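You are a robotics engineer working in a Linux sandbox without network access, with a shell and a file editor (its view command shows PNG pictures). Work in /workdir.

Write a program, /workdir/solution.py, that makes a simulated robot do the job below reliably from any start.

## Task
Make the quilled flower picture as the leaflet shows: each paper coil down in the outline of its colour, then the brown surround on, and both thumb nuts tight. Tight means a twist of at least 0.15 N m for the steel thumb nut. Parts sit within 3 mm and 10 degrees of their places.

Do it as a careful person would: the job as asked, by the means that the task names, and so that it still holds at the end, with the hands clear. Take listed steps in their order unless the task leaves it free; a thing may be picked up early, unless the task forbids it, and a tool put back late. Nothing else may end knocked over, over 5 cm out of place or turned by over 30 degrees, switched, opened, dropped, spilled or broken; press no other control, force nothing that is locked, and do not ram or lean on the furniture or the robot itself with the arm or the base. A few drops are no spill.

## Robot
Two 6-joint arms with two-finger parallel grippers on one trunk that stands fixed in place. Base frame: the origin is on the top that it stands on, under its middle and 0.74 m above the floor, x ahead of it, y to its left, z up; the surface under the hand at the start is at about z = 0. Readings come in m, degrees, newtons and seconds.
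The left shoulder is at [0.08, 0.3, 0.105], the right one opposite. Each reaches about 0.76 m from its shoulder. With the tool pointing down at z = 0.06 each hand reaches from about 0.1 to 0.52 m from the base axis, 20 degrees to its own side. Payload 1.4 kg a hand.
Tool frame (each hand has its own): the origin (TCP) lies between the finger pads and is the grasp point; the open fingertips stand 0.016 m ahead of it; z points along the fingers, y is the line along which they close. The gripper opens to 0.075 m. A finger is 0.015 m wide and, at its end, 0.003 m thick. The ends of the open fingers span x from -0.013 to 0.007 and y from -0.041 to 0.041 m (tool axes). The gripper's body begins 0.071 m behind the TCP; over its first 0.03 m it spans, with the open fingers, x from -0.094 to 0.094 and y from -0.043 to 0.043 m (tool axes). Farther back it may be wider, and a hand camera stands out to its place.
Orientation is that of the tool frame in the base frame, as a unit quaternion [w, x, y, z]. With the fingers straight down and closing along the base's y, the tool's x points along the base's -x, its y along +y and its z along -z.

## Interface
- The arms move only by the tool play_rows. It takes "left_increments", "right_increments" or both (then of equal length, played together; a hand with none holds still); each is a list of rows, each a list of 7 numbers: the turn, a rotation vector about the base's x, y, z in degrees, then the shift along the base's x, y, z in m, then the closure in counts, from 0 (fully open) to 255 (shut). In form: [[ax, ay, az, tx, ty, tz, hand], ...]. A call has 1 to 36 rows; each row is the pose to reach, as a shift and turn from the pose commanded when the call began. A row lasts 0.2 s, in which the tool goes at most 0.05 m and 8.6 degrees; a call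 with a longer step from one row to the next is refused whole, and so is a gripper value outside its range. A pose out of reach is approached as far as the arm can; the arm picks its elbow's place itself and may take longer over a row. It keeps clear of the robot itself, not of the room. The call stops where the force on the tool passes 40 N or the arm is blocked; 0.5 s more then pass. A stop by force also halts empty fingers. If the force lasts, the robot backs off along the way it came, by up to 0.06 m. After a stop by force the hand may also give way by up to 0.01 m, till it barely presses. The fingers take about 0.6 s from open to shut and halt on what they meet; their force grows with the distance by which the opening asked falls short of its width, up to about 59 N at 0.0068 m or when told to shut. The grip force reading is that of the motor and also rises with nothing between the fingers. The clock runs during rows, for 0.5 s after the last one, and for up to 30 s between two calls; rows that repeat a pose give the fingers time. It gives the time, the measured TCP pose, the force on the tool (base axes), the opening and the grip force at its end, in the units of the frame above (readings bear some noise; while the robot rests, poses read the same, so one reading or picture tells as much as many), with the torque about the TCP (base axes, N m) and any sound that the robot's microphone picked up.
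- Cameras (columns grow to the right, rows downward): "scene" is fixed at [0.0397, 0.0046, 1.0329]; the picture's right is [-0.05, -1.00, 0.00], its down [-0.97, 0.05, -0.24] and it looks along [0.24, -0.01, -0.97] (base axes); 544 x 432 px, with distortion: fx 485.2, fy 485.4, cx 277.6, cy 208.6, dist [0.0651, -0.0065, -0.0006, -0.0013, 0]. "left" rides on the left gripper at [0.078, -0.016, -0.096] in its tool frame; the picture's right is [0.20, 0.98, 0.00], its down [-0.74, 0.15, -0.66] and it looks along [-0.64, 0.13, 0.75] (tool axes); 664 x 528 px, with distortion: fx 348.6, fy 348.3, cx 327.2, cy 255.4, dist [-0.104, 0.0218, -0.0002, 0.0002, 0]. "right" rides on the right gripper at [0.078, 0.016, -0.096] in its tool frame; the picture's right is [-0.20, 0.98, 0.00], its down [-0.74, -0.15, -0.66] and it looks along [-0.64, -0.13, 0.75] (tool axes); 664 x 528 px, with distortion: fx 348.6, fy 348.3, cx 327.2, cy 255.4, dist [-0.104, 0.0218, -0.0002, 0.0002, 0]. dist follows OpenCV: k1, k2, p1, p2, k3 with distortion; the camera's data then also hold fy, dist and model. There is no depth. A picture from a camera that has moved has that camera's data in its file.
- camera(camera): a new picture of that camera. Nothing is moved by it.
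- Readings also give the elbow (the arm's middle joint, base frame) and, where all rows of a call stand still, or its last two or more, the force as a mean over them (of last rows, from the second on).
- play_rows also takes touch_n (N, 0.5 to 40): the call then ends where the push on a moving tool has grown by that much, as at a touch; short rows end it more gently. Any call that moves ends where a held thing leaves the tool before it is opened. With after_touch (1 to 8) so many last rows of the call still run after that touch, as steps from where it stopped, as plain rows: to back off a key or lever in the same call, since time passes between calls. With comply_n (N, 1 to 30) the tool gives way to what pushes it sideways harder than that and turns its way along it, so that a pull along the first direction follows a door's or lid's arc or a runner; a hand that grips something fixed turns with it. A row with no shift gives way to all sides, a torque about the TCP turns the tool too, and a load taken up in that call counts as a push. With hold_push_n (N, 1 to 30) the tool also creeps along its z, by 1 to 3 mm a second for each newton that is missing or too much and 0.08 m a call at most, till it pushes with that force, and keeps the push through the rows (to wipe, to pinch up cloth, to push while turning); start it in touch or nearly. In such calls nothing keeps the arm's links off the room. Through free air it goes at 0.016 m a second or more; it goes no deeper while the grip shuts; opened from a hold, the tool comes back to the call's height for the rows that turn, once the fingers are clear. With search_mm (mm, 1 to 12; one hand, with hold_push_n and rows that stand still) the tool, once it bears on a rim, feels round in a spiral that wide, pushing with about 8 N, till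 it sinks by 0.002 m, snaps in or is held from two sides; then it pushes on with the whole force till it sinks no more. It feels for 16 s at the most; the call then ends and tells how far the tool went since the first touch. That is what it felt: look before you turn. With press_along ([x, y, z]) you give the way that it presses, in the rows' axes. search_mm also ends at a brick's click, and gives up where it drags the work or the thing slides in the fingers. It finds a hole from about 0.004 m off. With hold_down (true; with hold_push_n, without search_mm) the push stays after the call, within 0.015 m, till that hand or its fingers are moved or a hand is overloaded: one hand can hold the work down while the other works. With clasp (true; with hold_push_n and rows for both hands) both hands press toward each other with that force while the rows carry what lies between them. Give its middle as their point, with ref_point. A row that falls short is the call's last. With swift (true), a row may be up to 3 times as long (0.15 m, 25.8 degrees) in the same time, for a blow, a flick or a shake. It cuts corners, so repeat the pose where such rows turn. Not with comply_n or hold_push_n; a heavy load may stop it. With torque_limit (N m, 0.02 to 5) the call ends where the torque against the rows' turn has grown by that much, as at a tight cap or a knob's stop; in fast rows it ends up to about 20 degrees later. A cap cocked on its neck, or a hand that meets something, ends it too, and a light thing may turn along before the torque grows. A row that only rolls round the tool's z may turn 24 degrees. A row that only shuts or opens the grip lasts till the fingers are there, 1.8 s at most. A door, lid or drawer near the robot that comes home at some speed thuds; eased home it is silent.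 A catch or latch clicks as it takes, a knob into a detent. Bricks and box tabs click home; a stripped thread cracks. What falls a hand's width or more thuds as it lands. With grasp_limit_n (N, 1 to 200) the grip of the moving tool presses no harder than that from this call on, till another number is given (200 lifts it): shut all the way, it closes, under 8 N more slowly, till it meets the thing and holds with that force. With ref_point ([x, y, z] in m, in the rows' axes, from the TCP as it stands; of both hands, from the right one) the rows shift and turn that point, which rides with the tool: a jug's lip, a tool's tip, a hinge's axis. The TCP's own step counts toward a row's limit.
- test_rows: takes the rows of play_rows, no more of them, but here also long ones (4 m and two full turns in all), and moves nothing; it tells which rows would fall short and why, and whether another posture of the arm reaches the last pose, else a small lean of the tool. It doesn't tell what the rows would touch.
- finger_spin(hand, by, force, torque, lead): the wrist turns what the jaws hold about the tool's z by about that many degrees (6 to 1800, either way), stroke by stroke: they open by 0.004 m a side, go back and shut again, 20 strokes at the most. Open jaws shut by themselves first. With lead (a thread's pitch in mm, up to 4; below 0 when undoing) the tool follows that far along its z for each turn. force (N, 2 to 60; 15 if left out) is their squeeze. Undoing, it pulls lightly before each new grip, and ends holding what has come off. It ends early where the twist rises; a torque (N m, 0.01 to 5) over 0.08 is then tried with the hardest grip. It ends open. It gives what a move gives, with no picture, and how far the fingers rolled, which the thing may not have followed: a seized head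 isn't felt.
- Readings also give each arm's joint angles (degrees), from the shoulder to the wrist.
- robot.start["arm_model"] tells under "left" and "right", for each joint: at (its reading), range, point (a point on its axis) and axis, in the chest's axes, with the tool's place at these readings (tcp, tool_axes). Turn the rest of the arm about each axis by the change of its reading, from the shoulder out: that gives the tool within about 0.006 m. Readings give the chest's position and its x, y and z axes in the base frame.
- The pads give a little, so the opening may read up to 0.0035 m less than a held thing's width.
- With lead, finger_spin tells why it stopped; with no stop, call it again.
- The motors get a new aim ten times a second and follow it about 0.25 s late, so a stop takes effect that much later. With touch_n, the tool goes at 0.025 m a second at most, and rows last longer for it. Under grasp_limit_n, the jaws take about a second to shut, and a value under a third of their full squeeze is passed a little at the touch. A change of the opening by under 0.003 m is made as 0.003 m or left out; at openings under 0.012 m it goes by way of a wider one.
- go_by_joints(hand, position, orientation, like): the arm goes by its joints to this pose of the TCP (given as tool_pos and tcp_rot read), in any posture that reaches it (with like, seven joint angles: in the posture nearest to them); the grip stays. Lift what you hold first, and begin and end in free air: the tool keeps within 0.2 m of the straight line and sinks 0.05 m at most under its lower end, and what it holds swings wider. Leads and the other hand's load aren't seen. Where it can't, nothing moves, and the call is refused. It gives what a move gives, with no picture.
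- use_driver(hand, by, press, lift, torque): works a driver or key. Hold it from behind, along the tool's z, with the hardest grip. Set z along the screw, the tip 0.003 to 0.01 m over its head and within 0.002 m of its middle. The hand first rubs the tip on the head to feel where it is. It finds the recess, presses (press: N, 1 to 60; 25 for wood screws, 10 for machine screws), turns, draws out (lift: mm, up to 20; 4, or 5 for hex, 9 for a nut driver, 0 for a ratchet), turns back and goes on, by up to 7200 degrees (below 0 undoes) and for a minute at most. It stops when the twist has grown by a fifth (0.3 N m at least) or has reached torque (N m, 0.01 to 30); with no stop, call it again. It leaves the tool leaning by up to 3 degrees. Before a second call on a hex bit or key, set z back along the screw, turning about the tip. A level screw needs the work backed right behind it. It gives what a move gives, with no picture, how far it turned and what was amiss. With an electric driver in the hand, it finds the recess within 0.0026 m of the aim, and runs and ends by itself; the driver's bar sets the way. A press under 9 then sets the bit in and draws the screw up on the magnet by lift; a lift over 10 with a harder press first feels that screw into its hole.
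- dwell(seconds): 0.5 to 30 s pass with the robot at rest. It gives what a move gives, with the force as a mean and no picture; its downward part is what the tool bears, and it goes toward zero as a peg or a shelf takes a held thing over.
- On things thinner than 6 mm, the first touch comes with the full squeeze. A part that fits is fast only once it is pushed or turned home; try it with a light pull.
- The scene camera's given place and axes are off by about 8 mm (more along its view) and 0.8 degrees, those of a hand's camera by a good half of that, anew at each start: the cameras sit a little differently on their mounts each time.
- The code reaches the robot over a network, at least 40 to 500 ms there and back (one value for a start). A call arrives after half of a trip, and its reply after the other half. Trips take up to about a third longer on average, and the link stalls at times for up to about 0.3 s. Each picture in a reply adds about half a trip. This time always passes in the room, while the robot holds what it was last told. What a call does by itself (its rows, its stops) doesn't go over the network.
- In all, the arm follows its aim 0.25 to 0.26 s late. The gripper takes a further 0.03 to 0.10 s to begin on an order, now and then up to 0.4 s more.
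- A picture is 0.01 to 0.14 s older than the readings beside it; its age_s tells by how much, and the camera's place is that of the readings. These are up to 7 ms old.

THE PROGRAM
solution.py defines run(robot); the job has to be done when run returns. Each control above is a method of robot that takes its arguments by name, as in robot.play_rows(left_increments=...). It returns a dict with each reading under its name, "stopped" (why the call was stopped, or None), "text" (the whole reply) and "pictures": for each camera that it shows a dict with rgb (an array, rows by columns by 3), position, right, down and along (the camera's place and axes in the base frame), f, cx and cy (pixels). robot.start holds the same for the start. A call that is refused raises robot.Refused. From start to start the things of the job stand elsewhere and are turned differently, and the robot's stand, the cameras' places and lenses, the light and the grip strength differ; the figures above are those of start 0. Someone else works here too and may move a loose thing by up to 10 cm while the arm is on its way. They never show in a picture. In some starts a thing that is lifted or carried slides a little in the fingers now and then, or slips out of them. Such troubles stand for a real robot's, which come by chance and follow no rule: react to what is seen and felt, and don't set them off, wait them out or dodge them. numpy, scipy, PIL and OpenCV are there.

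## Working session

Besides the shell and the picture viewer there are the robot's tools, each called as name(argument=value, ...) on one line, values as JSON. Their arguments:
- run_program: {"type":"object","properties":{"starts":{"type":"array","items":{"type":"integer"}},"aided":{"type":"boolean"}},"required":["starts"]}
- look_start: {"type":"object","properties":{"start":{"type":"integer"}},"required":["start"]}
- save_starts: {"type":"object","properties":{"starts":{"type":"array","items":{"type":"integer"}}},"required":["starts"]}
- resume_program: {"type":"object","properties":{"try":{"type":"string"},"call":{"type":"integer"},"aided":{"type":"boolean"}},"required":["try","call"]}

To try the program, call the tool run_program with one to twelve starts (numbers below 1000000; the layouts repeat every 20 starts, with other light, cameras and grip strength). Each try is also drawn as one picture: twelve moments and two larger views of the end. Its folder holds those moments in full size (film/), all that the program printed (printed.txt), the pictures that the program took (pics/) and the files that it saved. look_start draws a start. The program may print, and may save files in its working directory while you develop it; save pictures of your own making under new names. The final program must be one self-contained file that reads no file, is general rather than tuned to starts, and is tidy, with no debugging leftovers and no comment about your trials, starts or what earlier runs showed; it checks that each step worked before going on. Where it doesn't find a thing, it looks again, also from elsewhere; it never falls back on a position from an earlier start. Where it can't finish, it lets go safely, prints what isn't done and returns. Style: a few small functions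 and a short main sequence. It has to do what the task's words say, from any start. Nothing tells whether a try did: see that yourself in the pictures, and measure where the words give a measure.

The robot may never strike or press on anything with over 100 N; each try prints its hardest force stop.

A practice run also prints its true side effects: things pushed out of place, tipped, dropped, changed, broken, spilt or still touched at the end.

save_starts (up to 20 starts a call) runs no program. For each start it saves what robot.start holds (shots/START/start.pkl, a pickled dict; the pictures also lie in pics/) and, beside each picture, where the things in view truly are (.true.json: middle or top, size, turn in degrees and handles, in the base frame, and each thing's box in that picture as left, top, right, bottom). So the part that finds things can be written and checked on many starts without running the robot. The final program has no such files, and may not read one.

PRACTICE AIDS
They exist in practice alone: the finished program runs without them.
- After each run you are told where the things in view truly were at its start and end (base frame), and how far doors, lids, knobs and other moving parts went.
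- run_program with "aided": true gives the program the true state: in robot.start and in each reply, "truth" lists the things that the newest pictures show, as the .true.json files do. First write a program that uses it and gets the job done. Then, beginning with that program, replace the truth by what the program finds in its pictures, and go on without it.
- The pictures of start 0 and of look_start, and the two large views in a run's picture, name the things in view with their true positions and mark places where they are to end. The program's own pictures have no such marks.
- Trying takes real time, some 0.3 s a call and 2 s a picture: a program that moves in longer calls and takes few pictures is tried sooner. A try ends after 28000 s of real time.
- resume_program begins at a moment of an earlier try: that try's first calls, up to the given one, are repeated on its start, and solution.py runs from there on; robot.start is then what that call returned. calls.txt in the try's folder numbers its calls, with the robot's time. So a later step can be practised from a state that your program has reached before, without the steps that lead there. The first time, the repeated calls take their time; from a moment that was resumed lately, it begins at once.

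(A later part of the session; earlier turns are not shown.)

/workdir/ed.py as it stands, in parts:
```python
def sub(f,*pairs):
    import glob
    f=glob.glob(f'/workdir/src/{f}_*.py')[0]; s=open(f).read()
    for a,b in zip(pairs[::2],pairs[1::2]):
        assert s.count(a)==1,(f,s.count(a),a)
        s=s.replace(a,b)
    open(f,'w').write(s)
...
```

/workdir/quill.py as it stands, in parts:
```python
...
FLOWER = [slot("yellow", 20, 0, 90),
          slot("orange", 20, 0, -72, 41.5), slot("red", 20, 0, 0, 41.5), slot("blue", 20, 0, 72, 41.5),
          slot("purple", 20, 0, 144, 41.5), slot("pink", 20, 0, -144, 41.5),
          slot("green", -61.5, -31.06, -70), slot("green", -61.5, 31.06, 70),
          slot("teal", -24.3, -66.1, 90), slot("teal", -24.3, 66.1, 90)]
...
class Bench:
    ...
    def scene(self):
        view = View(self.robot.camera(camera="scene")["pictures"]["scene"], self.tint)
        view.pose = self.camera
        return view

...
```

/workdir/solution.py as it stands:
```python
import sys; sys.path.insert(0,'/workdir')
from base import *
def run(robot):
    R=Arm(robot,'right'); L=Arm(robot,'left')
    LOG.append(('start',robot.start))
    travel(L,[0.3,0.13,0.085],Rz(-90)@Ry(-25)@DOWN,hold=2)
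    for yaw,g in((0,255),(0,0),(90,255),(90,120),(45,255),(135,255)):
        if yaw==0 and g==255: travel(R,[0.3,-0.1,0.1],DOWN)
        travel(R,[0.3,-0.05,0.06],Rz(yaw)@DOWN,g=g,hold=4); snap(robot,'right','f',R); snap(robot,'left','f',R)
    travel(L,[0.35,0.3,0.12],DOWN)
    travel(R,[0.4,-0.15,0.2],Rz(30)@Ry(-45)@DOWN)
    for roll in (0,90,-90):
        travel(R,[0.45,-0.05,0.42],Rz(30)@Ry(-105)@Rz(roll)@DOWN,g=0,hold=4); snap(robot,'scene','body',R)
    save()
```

```bash
cd /workdir && cat src/e_bench.py src/f_plan.py src/g_acts.py; cat build.sh ed.py dbg.py mont.py
```

```text
# ---------------------------------------------------------------- the bench

SURROUND_BARS = [rectangle(-105, -89, -115, 115), rectangle(89, 105, -115, 115),
                 rectangle(-105, 105, -115, -90), rectangle(-105, 105, 90, 115)]
LEAFLET_FOOT, LEAFLET_WIDTH, LEAFLET_SLOPE = 230, 420, 2.0
WORK_AREA = np.array([(-260, -540), (330, 430)])


class Bench:
    """All that is known of the room: the arms, the loose things and what is already in place."""

    def __init__(self, robot):
        self.robot, self.things, self.placed, self.surround, self.tint = robot, [], [], None, (0, 0)
        view = View(robot.start["pictures"]["scene"])
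        given, self.camera = view.pose, find_flower(view)
        if self.camera is None:
            raise Setback("the flower is not in sight")
        base = self.camera @ inv(given)
        origin = inv(base)[:2, 3]
        self.base = about(Z, gap(np.eye(4), base)[5]) @ pose(-np.r_[origin, 0])
        self.arms = [Arm(robot, side, self.base) for side in ("left", "right")]
        self.map_fixtures(-450, 450)

    def map_fixtures(self, leaflet_right, leaflet_left):
        self.fixed = ground = Ground()
        ground.add(BOARD, BOARD_TOP)
        ground.add(PANEL, PANEL_TOP)
        for part in rectangle(-114, 114, -20, 20), rectangle(-20, 20, -124, 124):
            ground.add(part, 25)
        for place in FLOWER:
            ground.add(rim_of(place, 3, 0), RIM_TOP)
        for stud in STUDS:
            ground.add(stud + 3.5 * COMPASS, STUD_TOP)
        for y in 190, 340:
            ground.add(rectangle(-105, 105, y - 6, y + 6), 24)
        for x in range(0, 134, 4):
            ground.add(rectangle(LEAFLET_FOOT + x, 440, leaflet_right, leaflet_left), 8 + LEAFLET_SLOPE * x)
        for centre, radius in [(self.base[:2, 3], 60)] + [(arm.root[:2, 3], 48) for arm in self.arms]:
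            ground.add(centre + radius * COMPASS, 400)
        ground.add(rectangle(-600, 600, -950, -620), 600)
        ground.add(rectangle(440, 600, -950, 950), 600)
        ground.add(rectangle(-200, 600, 435, 950), 125)

    def ground(self, without=None, margin=0):
        ground = Ground()
        ground.map[:] = self.fixed.map
        for thing in self.things + self.placed:
            if thing is not without:
                ground.add(thing.corners, thing.corners[:, 2].max(), margin and margin + 2 * thing.rough)
        if self.surround is not None and self.surround is not without:
            for bar in SURROUND_BARS:
                top = carried(self.surround, at_height(bar, 6))
                ground.add(top, top[:, 2].max(), margin)
        return ground

    def park(self, arm):
        """Folds an arm out to its side, as far as there is room."""
        if not arm.parked:
            tools = arm.root @ about(Z, arm.outward * np.arange(75, -1, -15)) @ pose((180, 0, 50)) @ DOWN
            ground = self.ground()
            free = ground.clearance(tools, hand(FULL_OPENING)) > 0
            arm.travel(tools[free.argmax() if free.any() else -1], ground)
            arm.parked = True

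    def take(self, arm):
        for other in self.arms:
            if other is not arm:
                self.park(other)
        return arm

    def look(self, arm, without=None):
        view = arm.picture()
        arm.locate_camera(view, self.ground(without))
        return view

    def scene(self):
        view = View(self.robot.camera(camera="scene")["pictures"]["scene"], self.tint)
        view.pose = self.camera
        return view

    def board_tint(self, view):
        """A camera's colour cast, from the bare board in its picture."""
        points = at_height(lattice(np.arange(-80, 200, 12.5), np.arange(-387, 150, 12.5)), BOARD_TOP)
        points = points[view.sees(points) & ~self.ground().hides(points, view.pose[:3, 3])]
        return np.median(sample(view.chroma, view.project(points)), 0) - BOARD_CHROMA if len(points) > 20 else 0

    def measure_room(self):
        """Fixes the scene camera's pose and colour cast, and finds where the leaflet stands."""
        for arm in self.arms:
            self.park(arm)
        view = self.scene()
        self.camera = view.pose = track(view.log[..., 2], lambda T, points: view.project(points, T),
                                        landmarks_in(view, self.ground(), 2000), view.pose, spread(15, 1.5), 6).pose
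        self.tint = self.board_tint(view)
        ys = np.arange(-500, 500, 2.)
        sheet = np.array([[(LEAFLET_FOOT + 6 + z / LEAFLET_SLOPE, y, z) for y in ys] for z in range(0, 90, 3)])
        pixels = view.project(sheet)
        white = (norm(sample(view.chroma, pixels) - self.tint, axis=-1) < .15) & (sample(view.grey, pixels) > 4.8)
        middle = ys[np.convolve(np.minimum(white.mean(0), .15), np.ones(LEAFLET_WIDTH // 2), "same").argmax()]
        self.map_fixtures(middle - LEAFLET_WIDTH / 2 - 12, middle + LEAFLET_WIDTH / 2 + 12)

    def viewpoint(self, arm, spot, distance, yaw=0.0):
        """A reachable tool pose that shows a spot above the fingers, turned by about yaw from straight out."""
        choices = lattice(yaw + np.arange(-90, 91, 15), np.arange(0, 46, 5))
        out = spot - arm.root[:3, 3]
        tools = (pose(spot, np.degrees(np.arctan2(out[1], out[0])) * Z) @ about(Y, -choices[:, 1])
                 @ about(Z, choices[:, 0]) @ DOWN @ pose((-10, 0, -distance)))
        costs = effort(arm, tools, self.ground(), FULL_OPENING) + np.abs(choices - (yaw, 0)) @ (.2, .3)
        if costs.min() == np.inf:
            raise Setback("that spot can't be looked at")
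        return tools[costs.argmin()]

    def calibrate(self, arm):
        """Looks at the flower from several sides until the hand knows its fingers and its place."""
        self.take(arm)
        fingers = places = 0
        for yaw, distance, opening in ((0, 150, 75), (60, 130, 45), (-60, 110, 30), (30, 170, 60), (-30, 120, 50)):
            arm.travel(self.viewpoint(arm, np.array([-10, 0, PANEL_TOP]), distance, yaw), self.ground(), opening)
            view = arm.picture()
            fingers += arm.measure_mount(view)
            camera = None if places else find_flower(view)
            if places or camera is not None:
                located = arm.locate_camera(view, self.ground(), None if places else camera @ inv(arm.mount))
                arm.tint = arm.tint + located * self.board_tint(view)
                places += located
            if fingers >= 2 and places >= 3:
                return
        if not (fingers and places):
            raise Setback(f"the {arm.side} hand can't find its bearings")

    # ---- loose things

    def painted(self, view, colour):
        """A mask of the panel's own patches of a colour, and of coils that are in place."""
        mask = np.zeros_like(view.hidden)
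        for place in FLOWER:
            if place.colour == colour:
                view.cover(mask, np.vstack([rim_of(place, 1.5, z) for z in (PANEL_TOP, RIM_TOP)]), 1)
        for thing in self.placed:
            view.cover(mask, thing.corners, 2)
        for stem in STEMS if colour == "green" else []:
            view.cover(mask, at_height(np.array(stem), PANEL_TOP), 1 + 2 * view.scale(np.zeros(3)))
        return mask

    def in_work_area(self, spot):
        return (WORK_AREA[0] < spot[:2]).all() and (spot[:2] < WORK_AREA[1]).all() and spot[2] < (62 if spot[0] < LEAFLET_FOOT else 15)

    def coil_blobs(self, view, colour, scale):
        """Blobs of a colour that may be a loose coil, with their places, and a mask of what can't be told."""
        unknown = self.painted(view, colour) | view.hidden
        found = []
        for blob in blobs(view.coloured(colour) & ~unknown, 1 + 3.5 * scale):
            spot = self.fixed.hit(view, blob.mean(0), 10)
            size = len(blob) / view.scale(spot) ** 2 / (SHAPES[colour].length * SHAPES[colour].width)
            vivid = np.percentile(norm(sample(view.chroma, blob), axis=1), 85) > 1.5 * HUES[colour][2]
            if self.in_work_area(spot) and .25 < size < 4 and vivid:
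                found.append((blob, spot))
        unknown[[0, -1]] = unknown[:, [0, -1]] = 1
        return found, unknown

    def sightings(self, view, colour, scale):
        """Poses of the things of a colour that a picture shows, the clearest first."""
        if colour == "steel":
            holes = STUDS if self.surround is None else np.vstack([STUDS, carried(self.surround, at_height(STUDS, 0))[:, :2]])
            spots = nut_faces(view, self.fixed, np.r_[WORK_AREA.mean(0), 30], np.ptp(WORK_AREA, axis=0) / 2)
            return [pose(spot) for spot in spots if self.in_work_area(spot) and norm(holes - spot[:2], axis=1).min() > 9]
        found, unknown = self.coil_blobs(view, colour, scale)
        fits = [fit_coil(view, SHAPES[colour], blob, unknown, self.fixed) for blob, _ in found]
        return [T for _, T in sorted(fits, key=lambda fit: fit[0])]

    def survey(self, view, colours=SHAPES):
        """Adds what a picture newly shows; things that are out of sight are kept."""
        for colour in colours:
            total = len(STUDS) if colour == "steel" else sum(place.colour == colour for place in FLOWER)
            loose = total - sum(thing.colour == colour for thing in self.placed)
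            known = [thing for thing in self.things if thing.colour == colour]
            seen = []
            for T in self.sightings(view, colour, view.scale(view.on_level(view.middle, 25)[0])) if loose else []:
                same = [thing for thing in known if norm((thing.pose - T)[:2, 3]) < 14]
                seen.append(same[0] if same else Thing(colour, T))
            self.things = ([thing for thing in self.things if thing.colour != colour]
                           + list(dict.fromkeys(seen + known))[:loose])

    def observe(self, arm, thing):
        """Takes a close look at a thing; it is forgotten if it isn't about where it was."""
        view, was = self.look(arm), thing.pose
        ground, T = self.ground(thing), None
        if thing.shape is NUT:
            spots = nut_faces(view, ground, was[:3, 3] + 7 * Z, 25)
            T = fit_nut(view, spots[0]) if spots else None
        else:
            found, unknown = self.coil_blobs(view, thing.colour, view.scale(was[:3, 3]))
            near = [blob for blob, spot in found if norm((spot - was[:3, 3])[:2]) < 30]
            if near:
                T = fit_coil(view, thing.shape, max(near, key=len), unknown, ground, was[:3, 2])[1]
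        if T is None:
            self.things.remove(thing)
            raise Setback(f"the {thing.colour} part is not where it was")
        thing.pose, thing.rough = T, False

    def find(self, colour):
        """A loose thing of a colour; looks again with the arms away, and then with the hands, if need be."""
        def known():
            return [thing for thing in self.things if thing.colour == colour]

        self.survey(self.scene())
        if not known():
            for arm in self.arms:
                self.park(arm)
            self.survey(self.scene())
        for x, y in [] if known() else SEARCH_SPOTS:
            arm = self.take(min(self.arms, key=lambda arm: abs(arm.root[1, 3] - y)))
            arm.travel(self.viewpoint(arm, np.array([x, y, BOARD_TOP]), 170), self.ground(), FULL_OPENING)
            self.survey(self.look(arm), [colour])
            if known():
                break
        if not known():
            raise Setback(f"no {colour} part is in sight")
        return known()


SEARCH_SPOTS = [(0, 0)] + [(x, y) for y in (-130, -280, -420, 130, 300) for x in (-110, 40, 170)]


# ---------------------------------------------------------------- planning grasps

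PLAY, ROLL = 12, (40, -32)
Grasps = namedtuple("Grasps", "tools width costs rolls")
Move = namedtuple("Move", "cost arm tool width roll release final")


def effort(arm, tools, ground, opening):
    """How awkward tool poses are for an arm; infinite where it can't reach or the hand would hit something."""
    costs = np.full(tools.shape[:-2], np.inf)
    likely = joints_for(inv(arm.root) @ tools)[1] > -12
    likely[likely] = ground.clearance(tools[likely], hand(opening)) > .5
    if likely.any():
        room = arm.solve(tools[likely])[2]
        costs[likely] = np.where(room > 2.5, np.maximum(0, 12 - room), np.inf)
    return costs


def on_side(thing):
    return 50 <= slant(thing.pose) < 130


def grasps(thing, turn, tilts, floor):
    """Tool poses, in the thing's frame, that pinch it with level jaws, floor mm above its lowest point.

    At turn 0 the jaws close across a flat thing, or on the faces of one that lies on its side.
    A positive tilt lowers the camera."""
    across = thing.pose[:3, 2 if on_side(thing) else 1]
    headings = np.degrees(np.arctan2(across[1], across[0])) + turn + np.array([-90, 90])
    if thing.shape.round and not on_side(thing):
        headings = np.arange(0, 360, 20)
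    choices = lattice(headings, tilts)
    tools = about(Z, choices[:, 0]) @ DOWN @ about(Y, -choices[:, 1]) @ pose((1, 0, 5 - TIP))
    spans = tools[:, :3, 1] @ (thing.corners - thing.pose[:3, 3]).T
    touching = [np.exp(side - side.max(1, keepdims=True)) for side in (spans, -spans)]
    places = sum(weights @ thing.corners / weights.sum(1, keepdims=True) for weights in touching) / 2
    places[:, 2] = thing.corners[:, 2].min() + floor - carried(tools, finger(1, 0))[..., 2].min(1)
    return Grasps(inv(thing.pose) @ pose(places) @ tools, np.ptp(spans, axis=1).max(), .2 * np.abs(choices[:, 1]),
                  np.zeros(len(tools)))


def carrying_grasps(thing):
    """All grasps that will do to move a thing somewhere else."""
    turns = {0: 0} if thing.shape.round and not on_side(thing) else {0: 0, 90: 8, 14: 12, -14: 12, 78: 14, 102: 14,
                                                                    66: 20, 114: 20}
    sets = [(grasps(thing, turn, range(-30, 41, 10), floor), cost + floor)
            for turn, cost in turns.items() for floor in (3, 7, 11)]
    return [found._replace(costs=found.costs + cost) for found, cost in sets]


def useful_grasps(thing):
    """The grasps that bring a thing on: into its place if it is upright, else a quarter roll toward that."""
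    if thing.shape is NUT and thing.upright:
        return grasps(thing, 0, [0], 4)
    if thing.upright:
        found = grasps(thing, 0, (-10, 0, 10, 20), 9.5)
        return found._replace(costs=3 * found.costs)
    found = grasps(thing, 90, ROLL, 3)
    rolls = np.resize([ROLL[0] - ROLL[1], ROLL[1] - ROLL[0]], len(found.tools))
    after = slant(thing.pose @ found.tools @ about(Y, rolls) @ inv(found.tools))
    return found._replace(costs=np.where(after < slant(thing.pose) - 40, 8 * (rolls < 0), np.inf), rolls=rolls)


def ending_efforts(bench, arm, thing, found, goals):
    """For each grasp and goal, the effort of letting the thing go there."""
    if not thing.upright:
        return np.zeros((len(found.tools), 1))
    tools = goals @ found.tools[:, None]
    return effort(arm, tools, bench.ground(thing), found.width + 7) + .03 * np.abs(arm.solve(tools)[1][..., 5])


def free_spots(bench, ground):
    """Level places with room round them, those near both arms first."""
    spots = at_height(lattice(np.arange(-230, 190, 15), np.arange(-330, 200, 15)), 0)
    spots[:, 2] = ground.height(spots)
    inner, outer = (ground.height(spots[:, None] + at_height(np.vstack([r * COMPASS for r in radii]), 0)) - spots[:, 2:]
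                    for radii in ((8, 16, 24), (32, 42)))
    spots = spots[(np.abs(inner).max(1) == 0) & (outer.max(1) <= 12) & (spots[:, 2] <= PANEL_TOP)]
    spots = spots[np.argsort(norm(spots - carried(bench.base, np.array([(260, 0, 0)])), axis=1))]
    chosen = []
    for spot in spots:
        if len(chosen) < 30 and all(norm(spot - other) > 35 for other in chosen):
            chosen.append(spot)
    return np.array(chosen)


def best_set_down(bench, arm, thing, grasp, width, roll, goals):
    """Where and how to put a thing down, rolled in the hand, so that the step after is easy: cost and pose."""
    ground = bench.ground(thing, 2)
    spots, yaws = free_spots(bench, ground), about(Z, np.arange(0, 360, 30))

    def laid(angle):
        T = thing.pose @ grasp @ about(Y, angle) @ inv(grasp)
        T[:3, 3] = 0
        return (pose(spots)[:, None] @ yaws @ resting(thing.shape, T, .5)).reshape(-1, 4, 4)

    releases, rests = laid(roll), laid(90 * np.sign(roll))
    costs = effort(arm, releases @ grasp, ground, width + PLAY)
    costs += np.repeat(.15 * np.arange(len(spots)) + 4 * (spots[:, 2] == 0), len(yaws))
    usable = np.argsort(costs)[:min(200, np.isfinite(costs).sum())]
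    if not len(usable):
        return np.inf, None
    then = Thing(thing.colour, rests[usable[0]])
    found, outlook = useful_grasps(then), np.full(len(usable), 60.)
    for other in bench.arms:
        ends = found.costs + ending_efforts(bench, other, then, found, goals).min(1)
        best = np.argsort(ends, kind="stable")[:6]
        starts = effort(other, rests[usable, None] @ found.tools[best], ground, found.width + PLAY + 4)
        outlook = np.minimum(outlook, (1.5 * starts + ends[best]).min(1) + 2 * (other is not arm))
    costs = costs[usable] + outlook
    return costs.min(), releases[usable[costs.argmin()]]


def ranked_picks(bench, thing, sets):
    """The grasps that some arm can take, the easiest first."""
    ground, picks = bench.ground(thing, 2), []
    for arm in bench.arms:
        for found in sets:
            tools = thing.pose @ found.tools
            way = np.minimum(.1 * np.abs(gap(arm.tool, tools)).sum(1), 8) + 3 * arm.parked
            costs = found.costs + way + effort(arm, tools, ground, found.width + PLAY)
            picks += [(costs[i], arm, found, i) for i in np.flatnonzero(costs < np.inf)]
    return sorted(picks, key=lambda pick: pick[0])


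def plan(bench, thing, goals, direct=True):
    """The best next move: straight to a goal if possible, else a roll, else a carry to a better spot."""
    goals = (goals[:, None] @ about(Z, thing.shape.twists)).reshape(-1, 4, 4)
    useful, moves = useful_grasps(thing), []
    picks = ranked_picks(bench, thing, [useful])
    if thing.upright:
        ends = {arm: ending_efforts(bench, arm, thing, useful, goals) for arm in bench.arms}
        moves = [Move(cost + ends[arm][i].min(), arm, thing.pose @ useful.tools[i], useful.width, 0,
                      goals[ends[arm][i].argmin()], True) for cost, arm, _, i in picks if direct]
        picks = []
    for _ in range(2):
        for cost, arm, found, i in picks[:4]:
            more, release = best_set_down(bench, arm, thing, found.tools[i], found.width, found.rolls[i], goals)
            moves.append(Move(cost + more + 40, arm, thing.pose @ found.tools[i], found.width, found.rolls[i],
                              release, False))
        best = min(moves, key=lambda move: move.cost, default=None)
        if best and best.cost < np.inf:
            return best
        picks = ranked_picks(bench, thing, carrying_grasps(thing))
    raise Setback(f"the {thing.colour} part can't be grasped")


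# ---------------------------------------------------------------- moving coils and nuts

GRIP = dict(steel=20)
COIL_GRIP = 8


def near(T, U, shift, turn):
    twist = gap(T, U)
    return norm(twist[:3]) < shift and norm(twist[3:]) < turn


def raised(T, height):
    return pose(height * Z) @ T


def approach(bench, thing, goals, direct):
    """Brings the open fingers just over a thing, planning anew after each look."""
    for _ in range(8):
        move = plan(bench, thing, goals, direct)
        arm, opening = bench.take(move.arm), move.width + PLAY
        depth = thing.corners[:, 2].max() + 4 - carried(move.tool, finger(1, opening))[:, 2].min()
        close, far = move.tool @ pose(depth / move.tool[2, 2] * Z), arm.lifted((move.tool @ pose(-45 * Z))[None])[0]
        if not thing.rough and near(arm.tool, close, 6, 12) and abs(arm.opening - opening) < 5:
            return move
        if not thing.rough and (near(arm.tool, far, 25, 30) or near(arm.tool, close, 12, 30)):
            arm.set_opening(opening)
            arm.glide(close, 12)
        else:
            arm.travel(far, bench.ground(), opening + 10)
        bench.observe(arm, thing)
    raise Setback(f"the {thing.colour} part looks different each time")


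def pick(bench, thing, move):
    """Pinches a thing and gives its pose in the tool's frame."""
    arm = move.arm
    arm.glide(move.tool, 6)
    if not near(arm.tool, move.tool, 1, 1):
        arm.glide(move.tool)
    arm.grip(GRIP.get(thing.colour, COIL_GRIP))
    held = inv(arm.tool) @ thing.pose
    held[1, 3] -= (inv(move.tool) @ thing.pose)[1, 3] * 0 + held[1, 3] * move.final
    if not move.width - 7 < arm.opening < move.width + 4:
        arm.open_to(move.width + PLAY)
        raise Setback(f"the {thing.colour} part isn't properly between the fingers")
    return held


def set_down(bench, thing, move, held):
    arm = move.arm
    tool = move.release @ inv(held)
    arm.travel(raised(tool, 10), bench.ground(thing))
    bench.look(arm, thing)
    arm.glide(tool, 5)
    arm.open_to(move.width + PLAY)
    T = arm.tool @ held
    fall = unit(np.cross(Z, T[:3, 2])) * (90 * round(slant(T) / 90) - slant(T))
    thing.pose = resting(thing.shape, nudge(T, np.r_[0, 0, 0, fall]), bench.fixed.height(T[:3, 3]))
    thing.rough = True


def in_hand(bench, arm, thing, held, doubt):
    """Looks at the thing between the fingers; gives its pose in the tool's frame."""
    thing.pose = arm.tool @ held
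    view = bench.look(arm)
    view.pose = arm.mount
    view.hidden[:] = 0
    fit = track_face(view, thing.shape, held, doubt, 5)
    thing.pose = arm.tool @ fit.pose
    note("in hand", round(fit.score, 2), gap(held, fit.pose), "free",
         gap(held, track_face(view, thing.shape, held, spread(4, 8), 5).pose), "at", fit.pose[:3, 3], arm.opening)
    if fit.score < .4:
        raise Setback(f"the {thing.colour} part can't be seen in the hand")
    return fit.pose


def aim(thing, goal):
    """The goal, turned like the thing if that is round."""
    return goal @ about(Z, gap(goal, thing.pose)[5]) if thing.shape.round else goal


def seat(bench, thing, move, held):
    arm = move.arm
    held = in_hand(bench, arm, thing, held, spread((1.5, .7, .4), (.5, .5, 4)))
    goal = move.release
    arm.travel(raised(goal, 22) @ inv(held), bench.ground(thing))
    for height in 13, 9, 8.5, 0, None:
        held = in_hand(bench, arm, thing, held, spread((.7, .4, .3), (.3, .5, 2)))
        goal = aim(thing, goal)
        note("  off", gap(goal, thing.pose), arm.reply[arm.side + "_ft_force"])
        if height is not None:
            arm.glide(raised(goal, height) @ inv(held), 4)
    arm.open_to(move.width + 7)
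    arm.glide(arm.lifted(raised(arm.tool, 25)[None])[0])
    view = bench.look(arm)
    fit = track_face(view, thing.shape, goal, spread((2, 2, .2), (.3, .3, 4)), 5)
    note("  seated", round(fit.score, 2), gap(goal, fit.pose), gap(goal, track_face(view, thing.shape, goal, spread(4, 10), 5).pose))
    thing.pose = fit.pose
    return True


def bring(bench, colour, goal, finish):
    """Gets a loose thing of a colour into its place, over as many moves as that takes."""
    thing = None
    for _ in range(14):
        try:
            if thing not in bench.things:
                thing = min(bench.find(colour), key=lambda found: norm((found.pose - goal)[:2, 3]))
            move = approach(bench, thing, goal[None], True)
            note(colour, move.arm.side, "final" if move.final else "relay", move.roll, thing.pose[:3, 3], round(slant(thing.pose)), "tilt", round(180 - slant(move.tool)))
            held = pick(bench, thing, move)
            if not move.final:
                set_down(bench, thing, move, held)
            elif finish(bench, thing, move, held):
                bench.things.remove(thing)
                bench.placed.append(thing)
                return True
        except Setback as setback:
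            print(setback)
            for arm in bench.arms:
                if arm.closure == 255:
                    arm.open_to(FULL_OPENING)
    return False


def note(*words):
    print(*[np.round(w, 1) if isinstance(w, np.ndarray) else w for w in words])


def run(robot):
    np.set_printoptions(suppress=True, linewidth=200)
    bench = Bench(robot)
    bench.surround = pose((0, 265, 30))
    bench.measure_room()
    bench.survey(bench.scene())
    for arm in bench.arms:
        bench.calibrate(arm)
    for place in FLOWER:
        bring(bench, place.colour, place.pose, seat)
    for arm in bench.arms:
        bench.park(arm)
cat src/?_*.py > quill.py
def sub(f,*pairs):
    import glob
    f=glob.glob(f'/workdir/src/{f}_*.py')[0]; s=open(f).read()
    for a,b in zip(pairs[::2],pairs[1::2]):
        assert s.count(a)==1,(f,s.count(a),a)
        s=s.replace(a,b)
    open(f,'w').write(s)
def between(f,a,b,new):
    import glob
    f=glob.glob(f'/workdir/src/{f}_*.py')[0]; s=open(f).read()
    assert s.count(a)==1,(f,s.count(a),a)
    i=s.index(a); j=s.index(b,i+1) if b else len(s)
    open(f,'w').write(s[:i]+new+s[j:])
import numpy as np, cv2
from mont import mont
def draw(view,pts=None,ok=None,scale=1,im=None,col=None):
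    if im is None: im=cv2.resize(np.ascontiguousarray(view.rgb[...,::-1].clip(0,255).astype(np.uint8)),None,fx=scale,fy=scale,interpolation=cv2.INTER_CUBIC)
    if pts is not None:
        px=(view.project(pts)+.5)*scale-.5
        for i,p in enumerate(px):
            cv2.circle(im,(int(p[0]*16),int(p[1]*16)),12,col or ((0,0,255) if ok is not None and not ok[i] else (255,0,0)),-1,cv2.LINE_AA,4)
    return im
def crop(view,im,centre,scale,half=70):
    u,v=(view.project(np.array([centre]))[0]*scale).astype(int); h=int(half*scale)
    return cv2.copyMakeBorder(im,h,h,h,h,0)[max(v,0):max(v,0)+2*h,max(u,0):max(u,0)+2*h]
import sys,cv2,numpy as np,glob
def mont(files,out,cols=3,scale=1.0,crop=None):
    ims=[]
    for f in files:
        im=cv2.imread(f) if isinstance(f,str) else f.copy()
        if crop: im=im[crop[1]:crop[3],crop[0]:crop[2]]
        im=cv2.resize(im,None,fx=scale,fy=scale,interpolation=cv2.INTER_CUBIC if scale>1 else cv2.INTER_AREA)
        if isinstance(f,str): cv2.putText(im,f.split('/')[-1][:-4],(5,im.shape[0]-8),0,0.6,(0,0,255),2)
        ims.append(im)
    h=max(i.shape[0] for i in ims); w=max(i.shape[1] for i in ims)
    ims=[cv2.copyMakeBorder(i,0,h-i.shape[0],0,w-i.shape[1],0) for i in ims]
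    while len(ims)%cols: ims.append(np.zeros_like(ims[0]))
    cv2.imwrite(out,np.vstack([np.hstack(ims[i:i+cols]) for i in range(0,len(ims),cols)]))
if __name__=='__main__':
    mont(sys.argv[4:],sys.argv[1],int(sys.argv[2]),float(sys.argv[3]))
```

```bash
cd /workdir; ls runs; ls runs/005_start0 | head; cp solution.py old_explore.py; python3 - <<'E'
import pickle
s=pickle.load(open('shots/3/start.pkl','rb'))
print(s.keys())
import json,glob
print(glob.glob('shots/3/pics/*'))
print(open(glob.glob('shots/3/pics/*scene.true.json')[0]).read()[:1500])
E
```

```text
002_start1
003_start0
004_start0
005_start0
005_start12
005_start7
005_start9
006_start12
calls.txt
film
film.png
log.pkl
pics
printed.txt
solution.py
dict_keys(['stopped', 'text', 'time', 'left_tool_pos', 'left_tcp_rot', 'left_ft_force', 'left_ft_torque', 'left_grip_width', 'left_finger_force', 'left_joint angles', 'left_elbow', 'right_tool_pos', 'right_tcp_rot', 'right_ft_force', 'right_ft_torque', 'right_grip_width', 'right_finger_force', 'right_joint angles', 'right_elbow', 'chest position', 'chest axes', 'pictures', 'arm_model'])
['shots/3/pics/000_scene.png', 'shots/3/pics/000_left.json', 'shots/3/pics/000_left.png', 'shots/3/pics/000_scene.json', 'shots/3/pics/000_scene.true.json', 'shots/3/pics/000_right.true.json', 'shots/3/pics/000_right.png', 'shots/3/pics/000_left.true.json', 'shots/3/pics/000_right.json']
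{"time_s": 0.0, "things": [{"name": "centre coil", "centre": [0.201, -0.134, 0.009], "size": [0.024, 0.023, 0.017], "yaw": 80.0, "tilt": 0, "foot_top_z": [0.0, 0.017], "box": [336, 240, 348, 253]}, {"name": "petal coil", "centre": [0.252, -0.31, 0.025], "size": [0.04, 0.024, 0.017], "yaw": 46.0, "tilt": 0, "foot_top_z": [0.016, 0.033], "box": [377, 166, 398, 180]}, {"name": "petal coil", "centre": [0.462, -0.364, 0.025], "size": [0.04, 0.024, 0.017], "yaw": 89.0, "tilt": 0, "foot_top_z": [0.016, 0.033], "box": [330, 87, 346, 99]}, {"name": "petal coil", "centre": [0.198, -0.021, 0.009], "size": [0.04, 0.024, 0.017], "yaw": -92.0, "tilt": 0, "foot_top_z": [0.0, 0.017], "box": [293, 274, 310, 290]}, {"name": "petal coil", "centre": [0.334, -0.224, 0.025], "size": [0.04, 0.024, 0.017], "yaw": 90.0, "tilt": 0, "foot_top_z": [0.016, 0.033], "box": [322, 163, 338, 179]}, {"name": "petal coil", "centre": [0.542, -0.282, 0.025], "size": [0.04, 0.024, 0.017], "yaw": 19.0, "tilt": 0, "foot_top_z": [0.016, 0.033], "box": [278, 80, 295, 95]}, {"name": "leaf coil", "centre": [0.53, 0.035, 0.025], "size": [0.046, 0.018, 0.017], "yaw": -77.0, "tilt": 0, "foot_top_z": [0.016, 0.033], "box": [167, 169, 183, 189]}, {"name": "bud coil", "centre": [0.2, -0.216, 0.009], "size": [0.018, 0.018, 0.017], "yaw": 7.0, "tilt": 0, "foot_top_z": [0.0, 0.017], "box": [366, 216, 377, 227]}, {"name": "leaf coil", "centre": [0.49, -0.21, 0.025], "size": [0.046, 0.018, 0.017], "yaw": -126.0, "tilt": 0, "foot_t
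```

```bash
cd /workdir && ls runs/005_start0/pics | head -20; head -20 runs/005_start0/calls.txt | cut -c1-200; df -h . | tail -1; python3 - <<'E'
import pickle
L=pickle.load(open('runs/005_start0/log.pkl','rb'))
print(type(L),len(L))
for x in L[:4]:
    print(type(x), (list(x.keys()) if isinstance(x,dict) else [type(y) for y in x]))
E
```

```text
000_left.json
000_left.png
000_right.json
000_right.png
000_scene.json
000_scene.png
002_left.json
002_left.png
004_left.json
004_left.png
008_left.json
008_left.png
010_left.json
010_left.png
012_left.json
012_left.png
015_left.json
015_left.png
017_left.json
017_left.png
1 2.4 s play_rows
2 2.6 s camera
3 4.3 s play_rows
4 4.5 s camera
5 9.2 s play_rows
6 10.2 s play_rows
7 10.4 s camera
8 12.3 s play_rows
9 12.4 s camera
10 13.6 s play_rows
11 13.7 s camera
12 14.8 s play_rows
13 15.0 s camera
14 16.1 s play_rows
15 16.2 s camera
16 17.4 s play_rows
17 17.5 s camera
18 20.2 s play_rows
19 20.4 s camera
20 22.7 s play_rows
/dev/vda        252G  2.2G   80G   3% /
<class 'list'> 171
<class 'tuple'> [<class 'str'>, <class 'dict'>]
<class 'tuple'> [<class 'str'>, <class 'numpy.ndarray'>, <class 'numpy.ndarray'>, <class 'int'>, <class 'dict'>]
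<class 'tuple'> [<class 'str'>, <class 'str'>, <class 'str'>, <class 'dict'>, <class 'dict'>, <class 'list'>]
<class 'tuple'> [<class 'str'>, <class 'numpy.ndarray'>, <class 'numpy.ndarray'>, <class 'int'>, <class 'dict'>]
```

```bash
cd /workdir && cat > dev.py <<'E'


# ======== development wrapper
import pickle as _pickle, time as _time, traceback as _tb, builtins as _bi
_run = run


class _Proxy:
    def __init__(self, robot):
        self._r, self.start, self.Refused = robot, robot.start, robot.Refused
        self.log = [("start", {}, self._strip(robot.start))]

    def _strip(self, r):
        r = dict(r)
        if r.get("pictures"):
            r["pictures"] = {k: {a: b for a, b in p.items() if a != "rgb"} for k, p in r["pictures"].items()}
        return r

    def __getattr__(self, name):
        def call(**kw):
            try:
                r = getattr(self._r, name)(**kw)
            except self.Refused as e:
                self.log.append((name, kw, str(e)))
                raise
            self.log.append((name, kw, self._strip(r)))
            return r
        return call


def print(*words):
    _bi.print(f"[{len(_P.log) - 1}]", *[np.round(w, 1) if isinstance(w, np.ndarray) else round(w, 2) if isinstance(w, float) else w for w in words])


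note = print


def run(robot):
    global _P
    np.set_printoptions(suppress=True, linewidth=200)
    _P = _Proxy(robot)
    t0 = _time.process_time()
    try:
        _run(_P)
    except Exception:
        _bi.print(_tb.format_exc())
    finally:
        print("cpu", round(_time.process_time() - t0), "robot time", [r["time"] for _, _, r in _P.log if isinstance(r, dict) and "time" in r][-1])
        if not getattr(robot, "replay", False):
            _pickle.dump(_P.log, open("log.pkl", "wb"))
E
cat > build.sh <<'E'
cat src/?_*.py > quill.py
cat quill.py dev.py > solution.py
E
cat > replay.py <<'E'
import pickle, numpy as np, cv2, glob, sys, importlib.util
class Done(BaseException): pass
class Replay:
    replay=True
    class Refused(Exception): pass
    def __init__(self, folder, stop=10**9):
        self.folder=folder; self.entries=pickle.load(open(folder+'/log.pkl','rb')); self.i=0; self.stop=stop
        self.start=self.reply(0)
    def reply(self,i):
        r=self.entries[i][2]
        if isinstance(r,str): raise self.Refused(r)
        r=dict(r)
        if r.get('pictures'):
            r['pictures']={k:dict(p,rgb=cv2.imread(f'{self.folder}/pics/{i:03d}_{k}.png')[...,::-1]) for k,p in r['pictures'].items()}
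        return r
    def __getattr__(self,name):
        def call(**kw):
            self.i+=1
            if self.i>=len(self.entries) or self.i>self.stop: raise Done()
            n,k,_=self.entries[self.i]
            if n!=name or k.get('camera')!=kw.get('camera'): print('DIVERGED at',self.i,n,name); raise Done()
            return self.reply(self.i)
        return call
def load(path):
    spec=importlib.util.spec_from_file_location('prog',path); m=importlib.util.module_from_spec(spec); spec.loader.exec_module(m); return m
def upto(folder,stop,path=None,quiet=True):
    """replays and returns (module, frames at the moment of call stop+1)"""
    m=load(path or folder+'/solution.py'); r=Replay(folder,stop)
    import io,contextlib
    try:
        with contextlib.redirect_stdout(io.StringIO() if quiet else sys.stdout): m.run(r)
    except Done as e:
        tb=e.__traceback__; frames={}
        while tb: frames[tb.tb_frame.f_code.co_name]=tb.tb_frame.f_locals; tb=tb.tb_next
        return m,frames
    return m,None
E
python3 - <<'E'
from ed import *
sub('g',"    for place in FLOWER:\n        bring","    for place in FLOWER[:4]:\n        bring")
E
sh build.sh
```

```text
(no output)
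```

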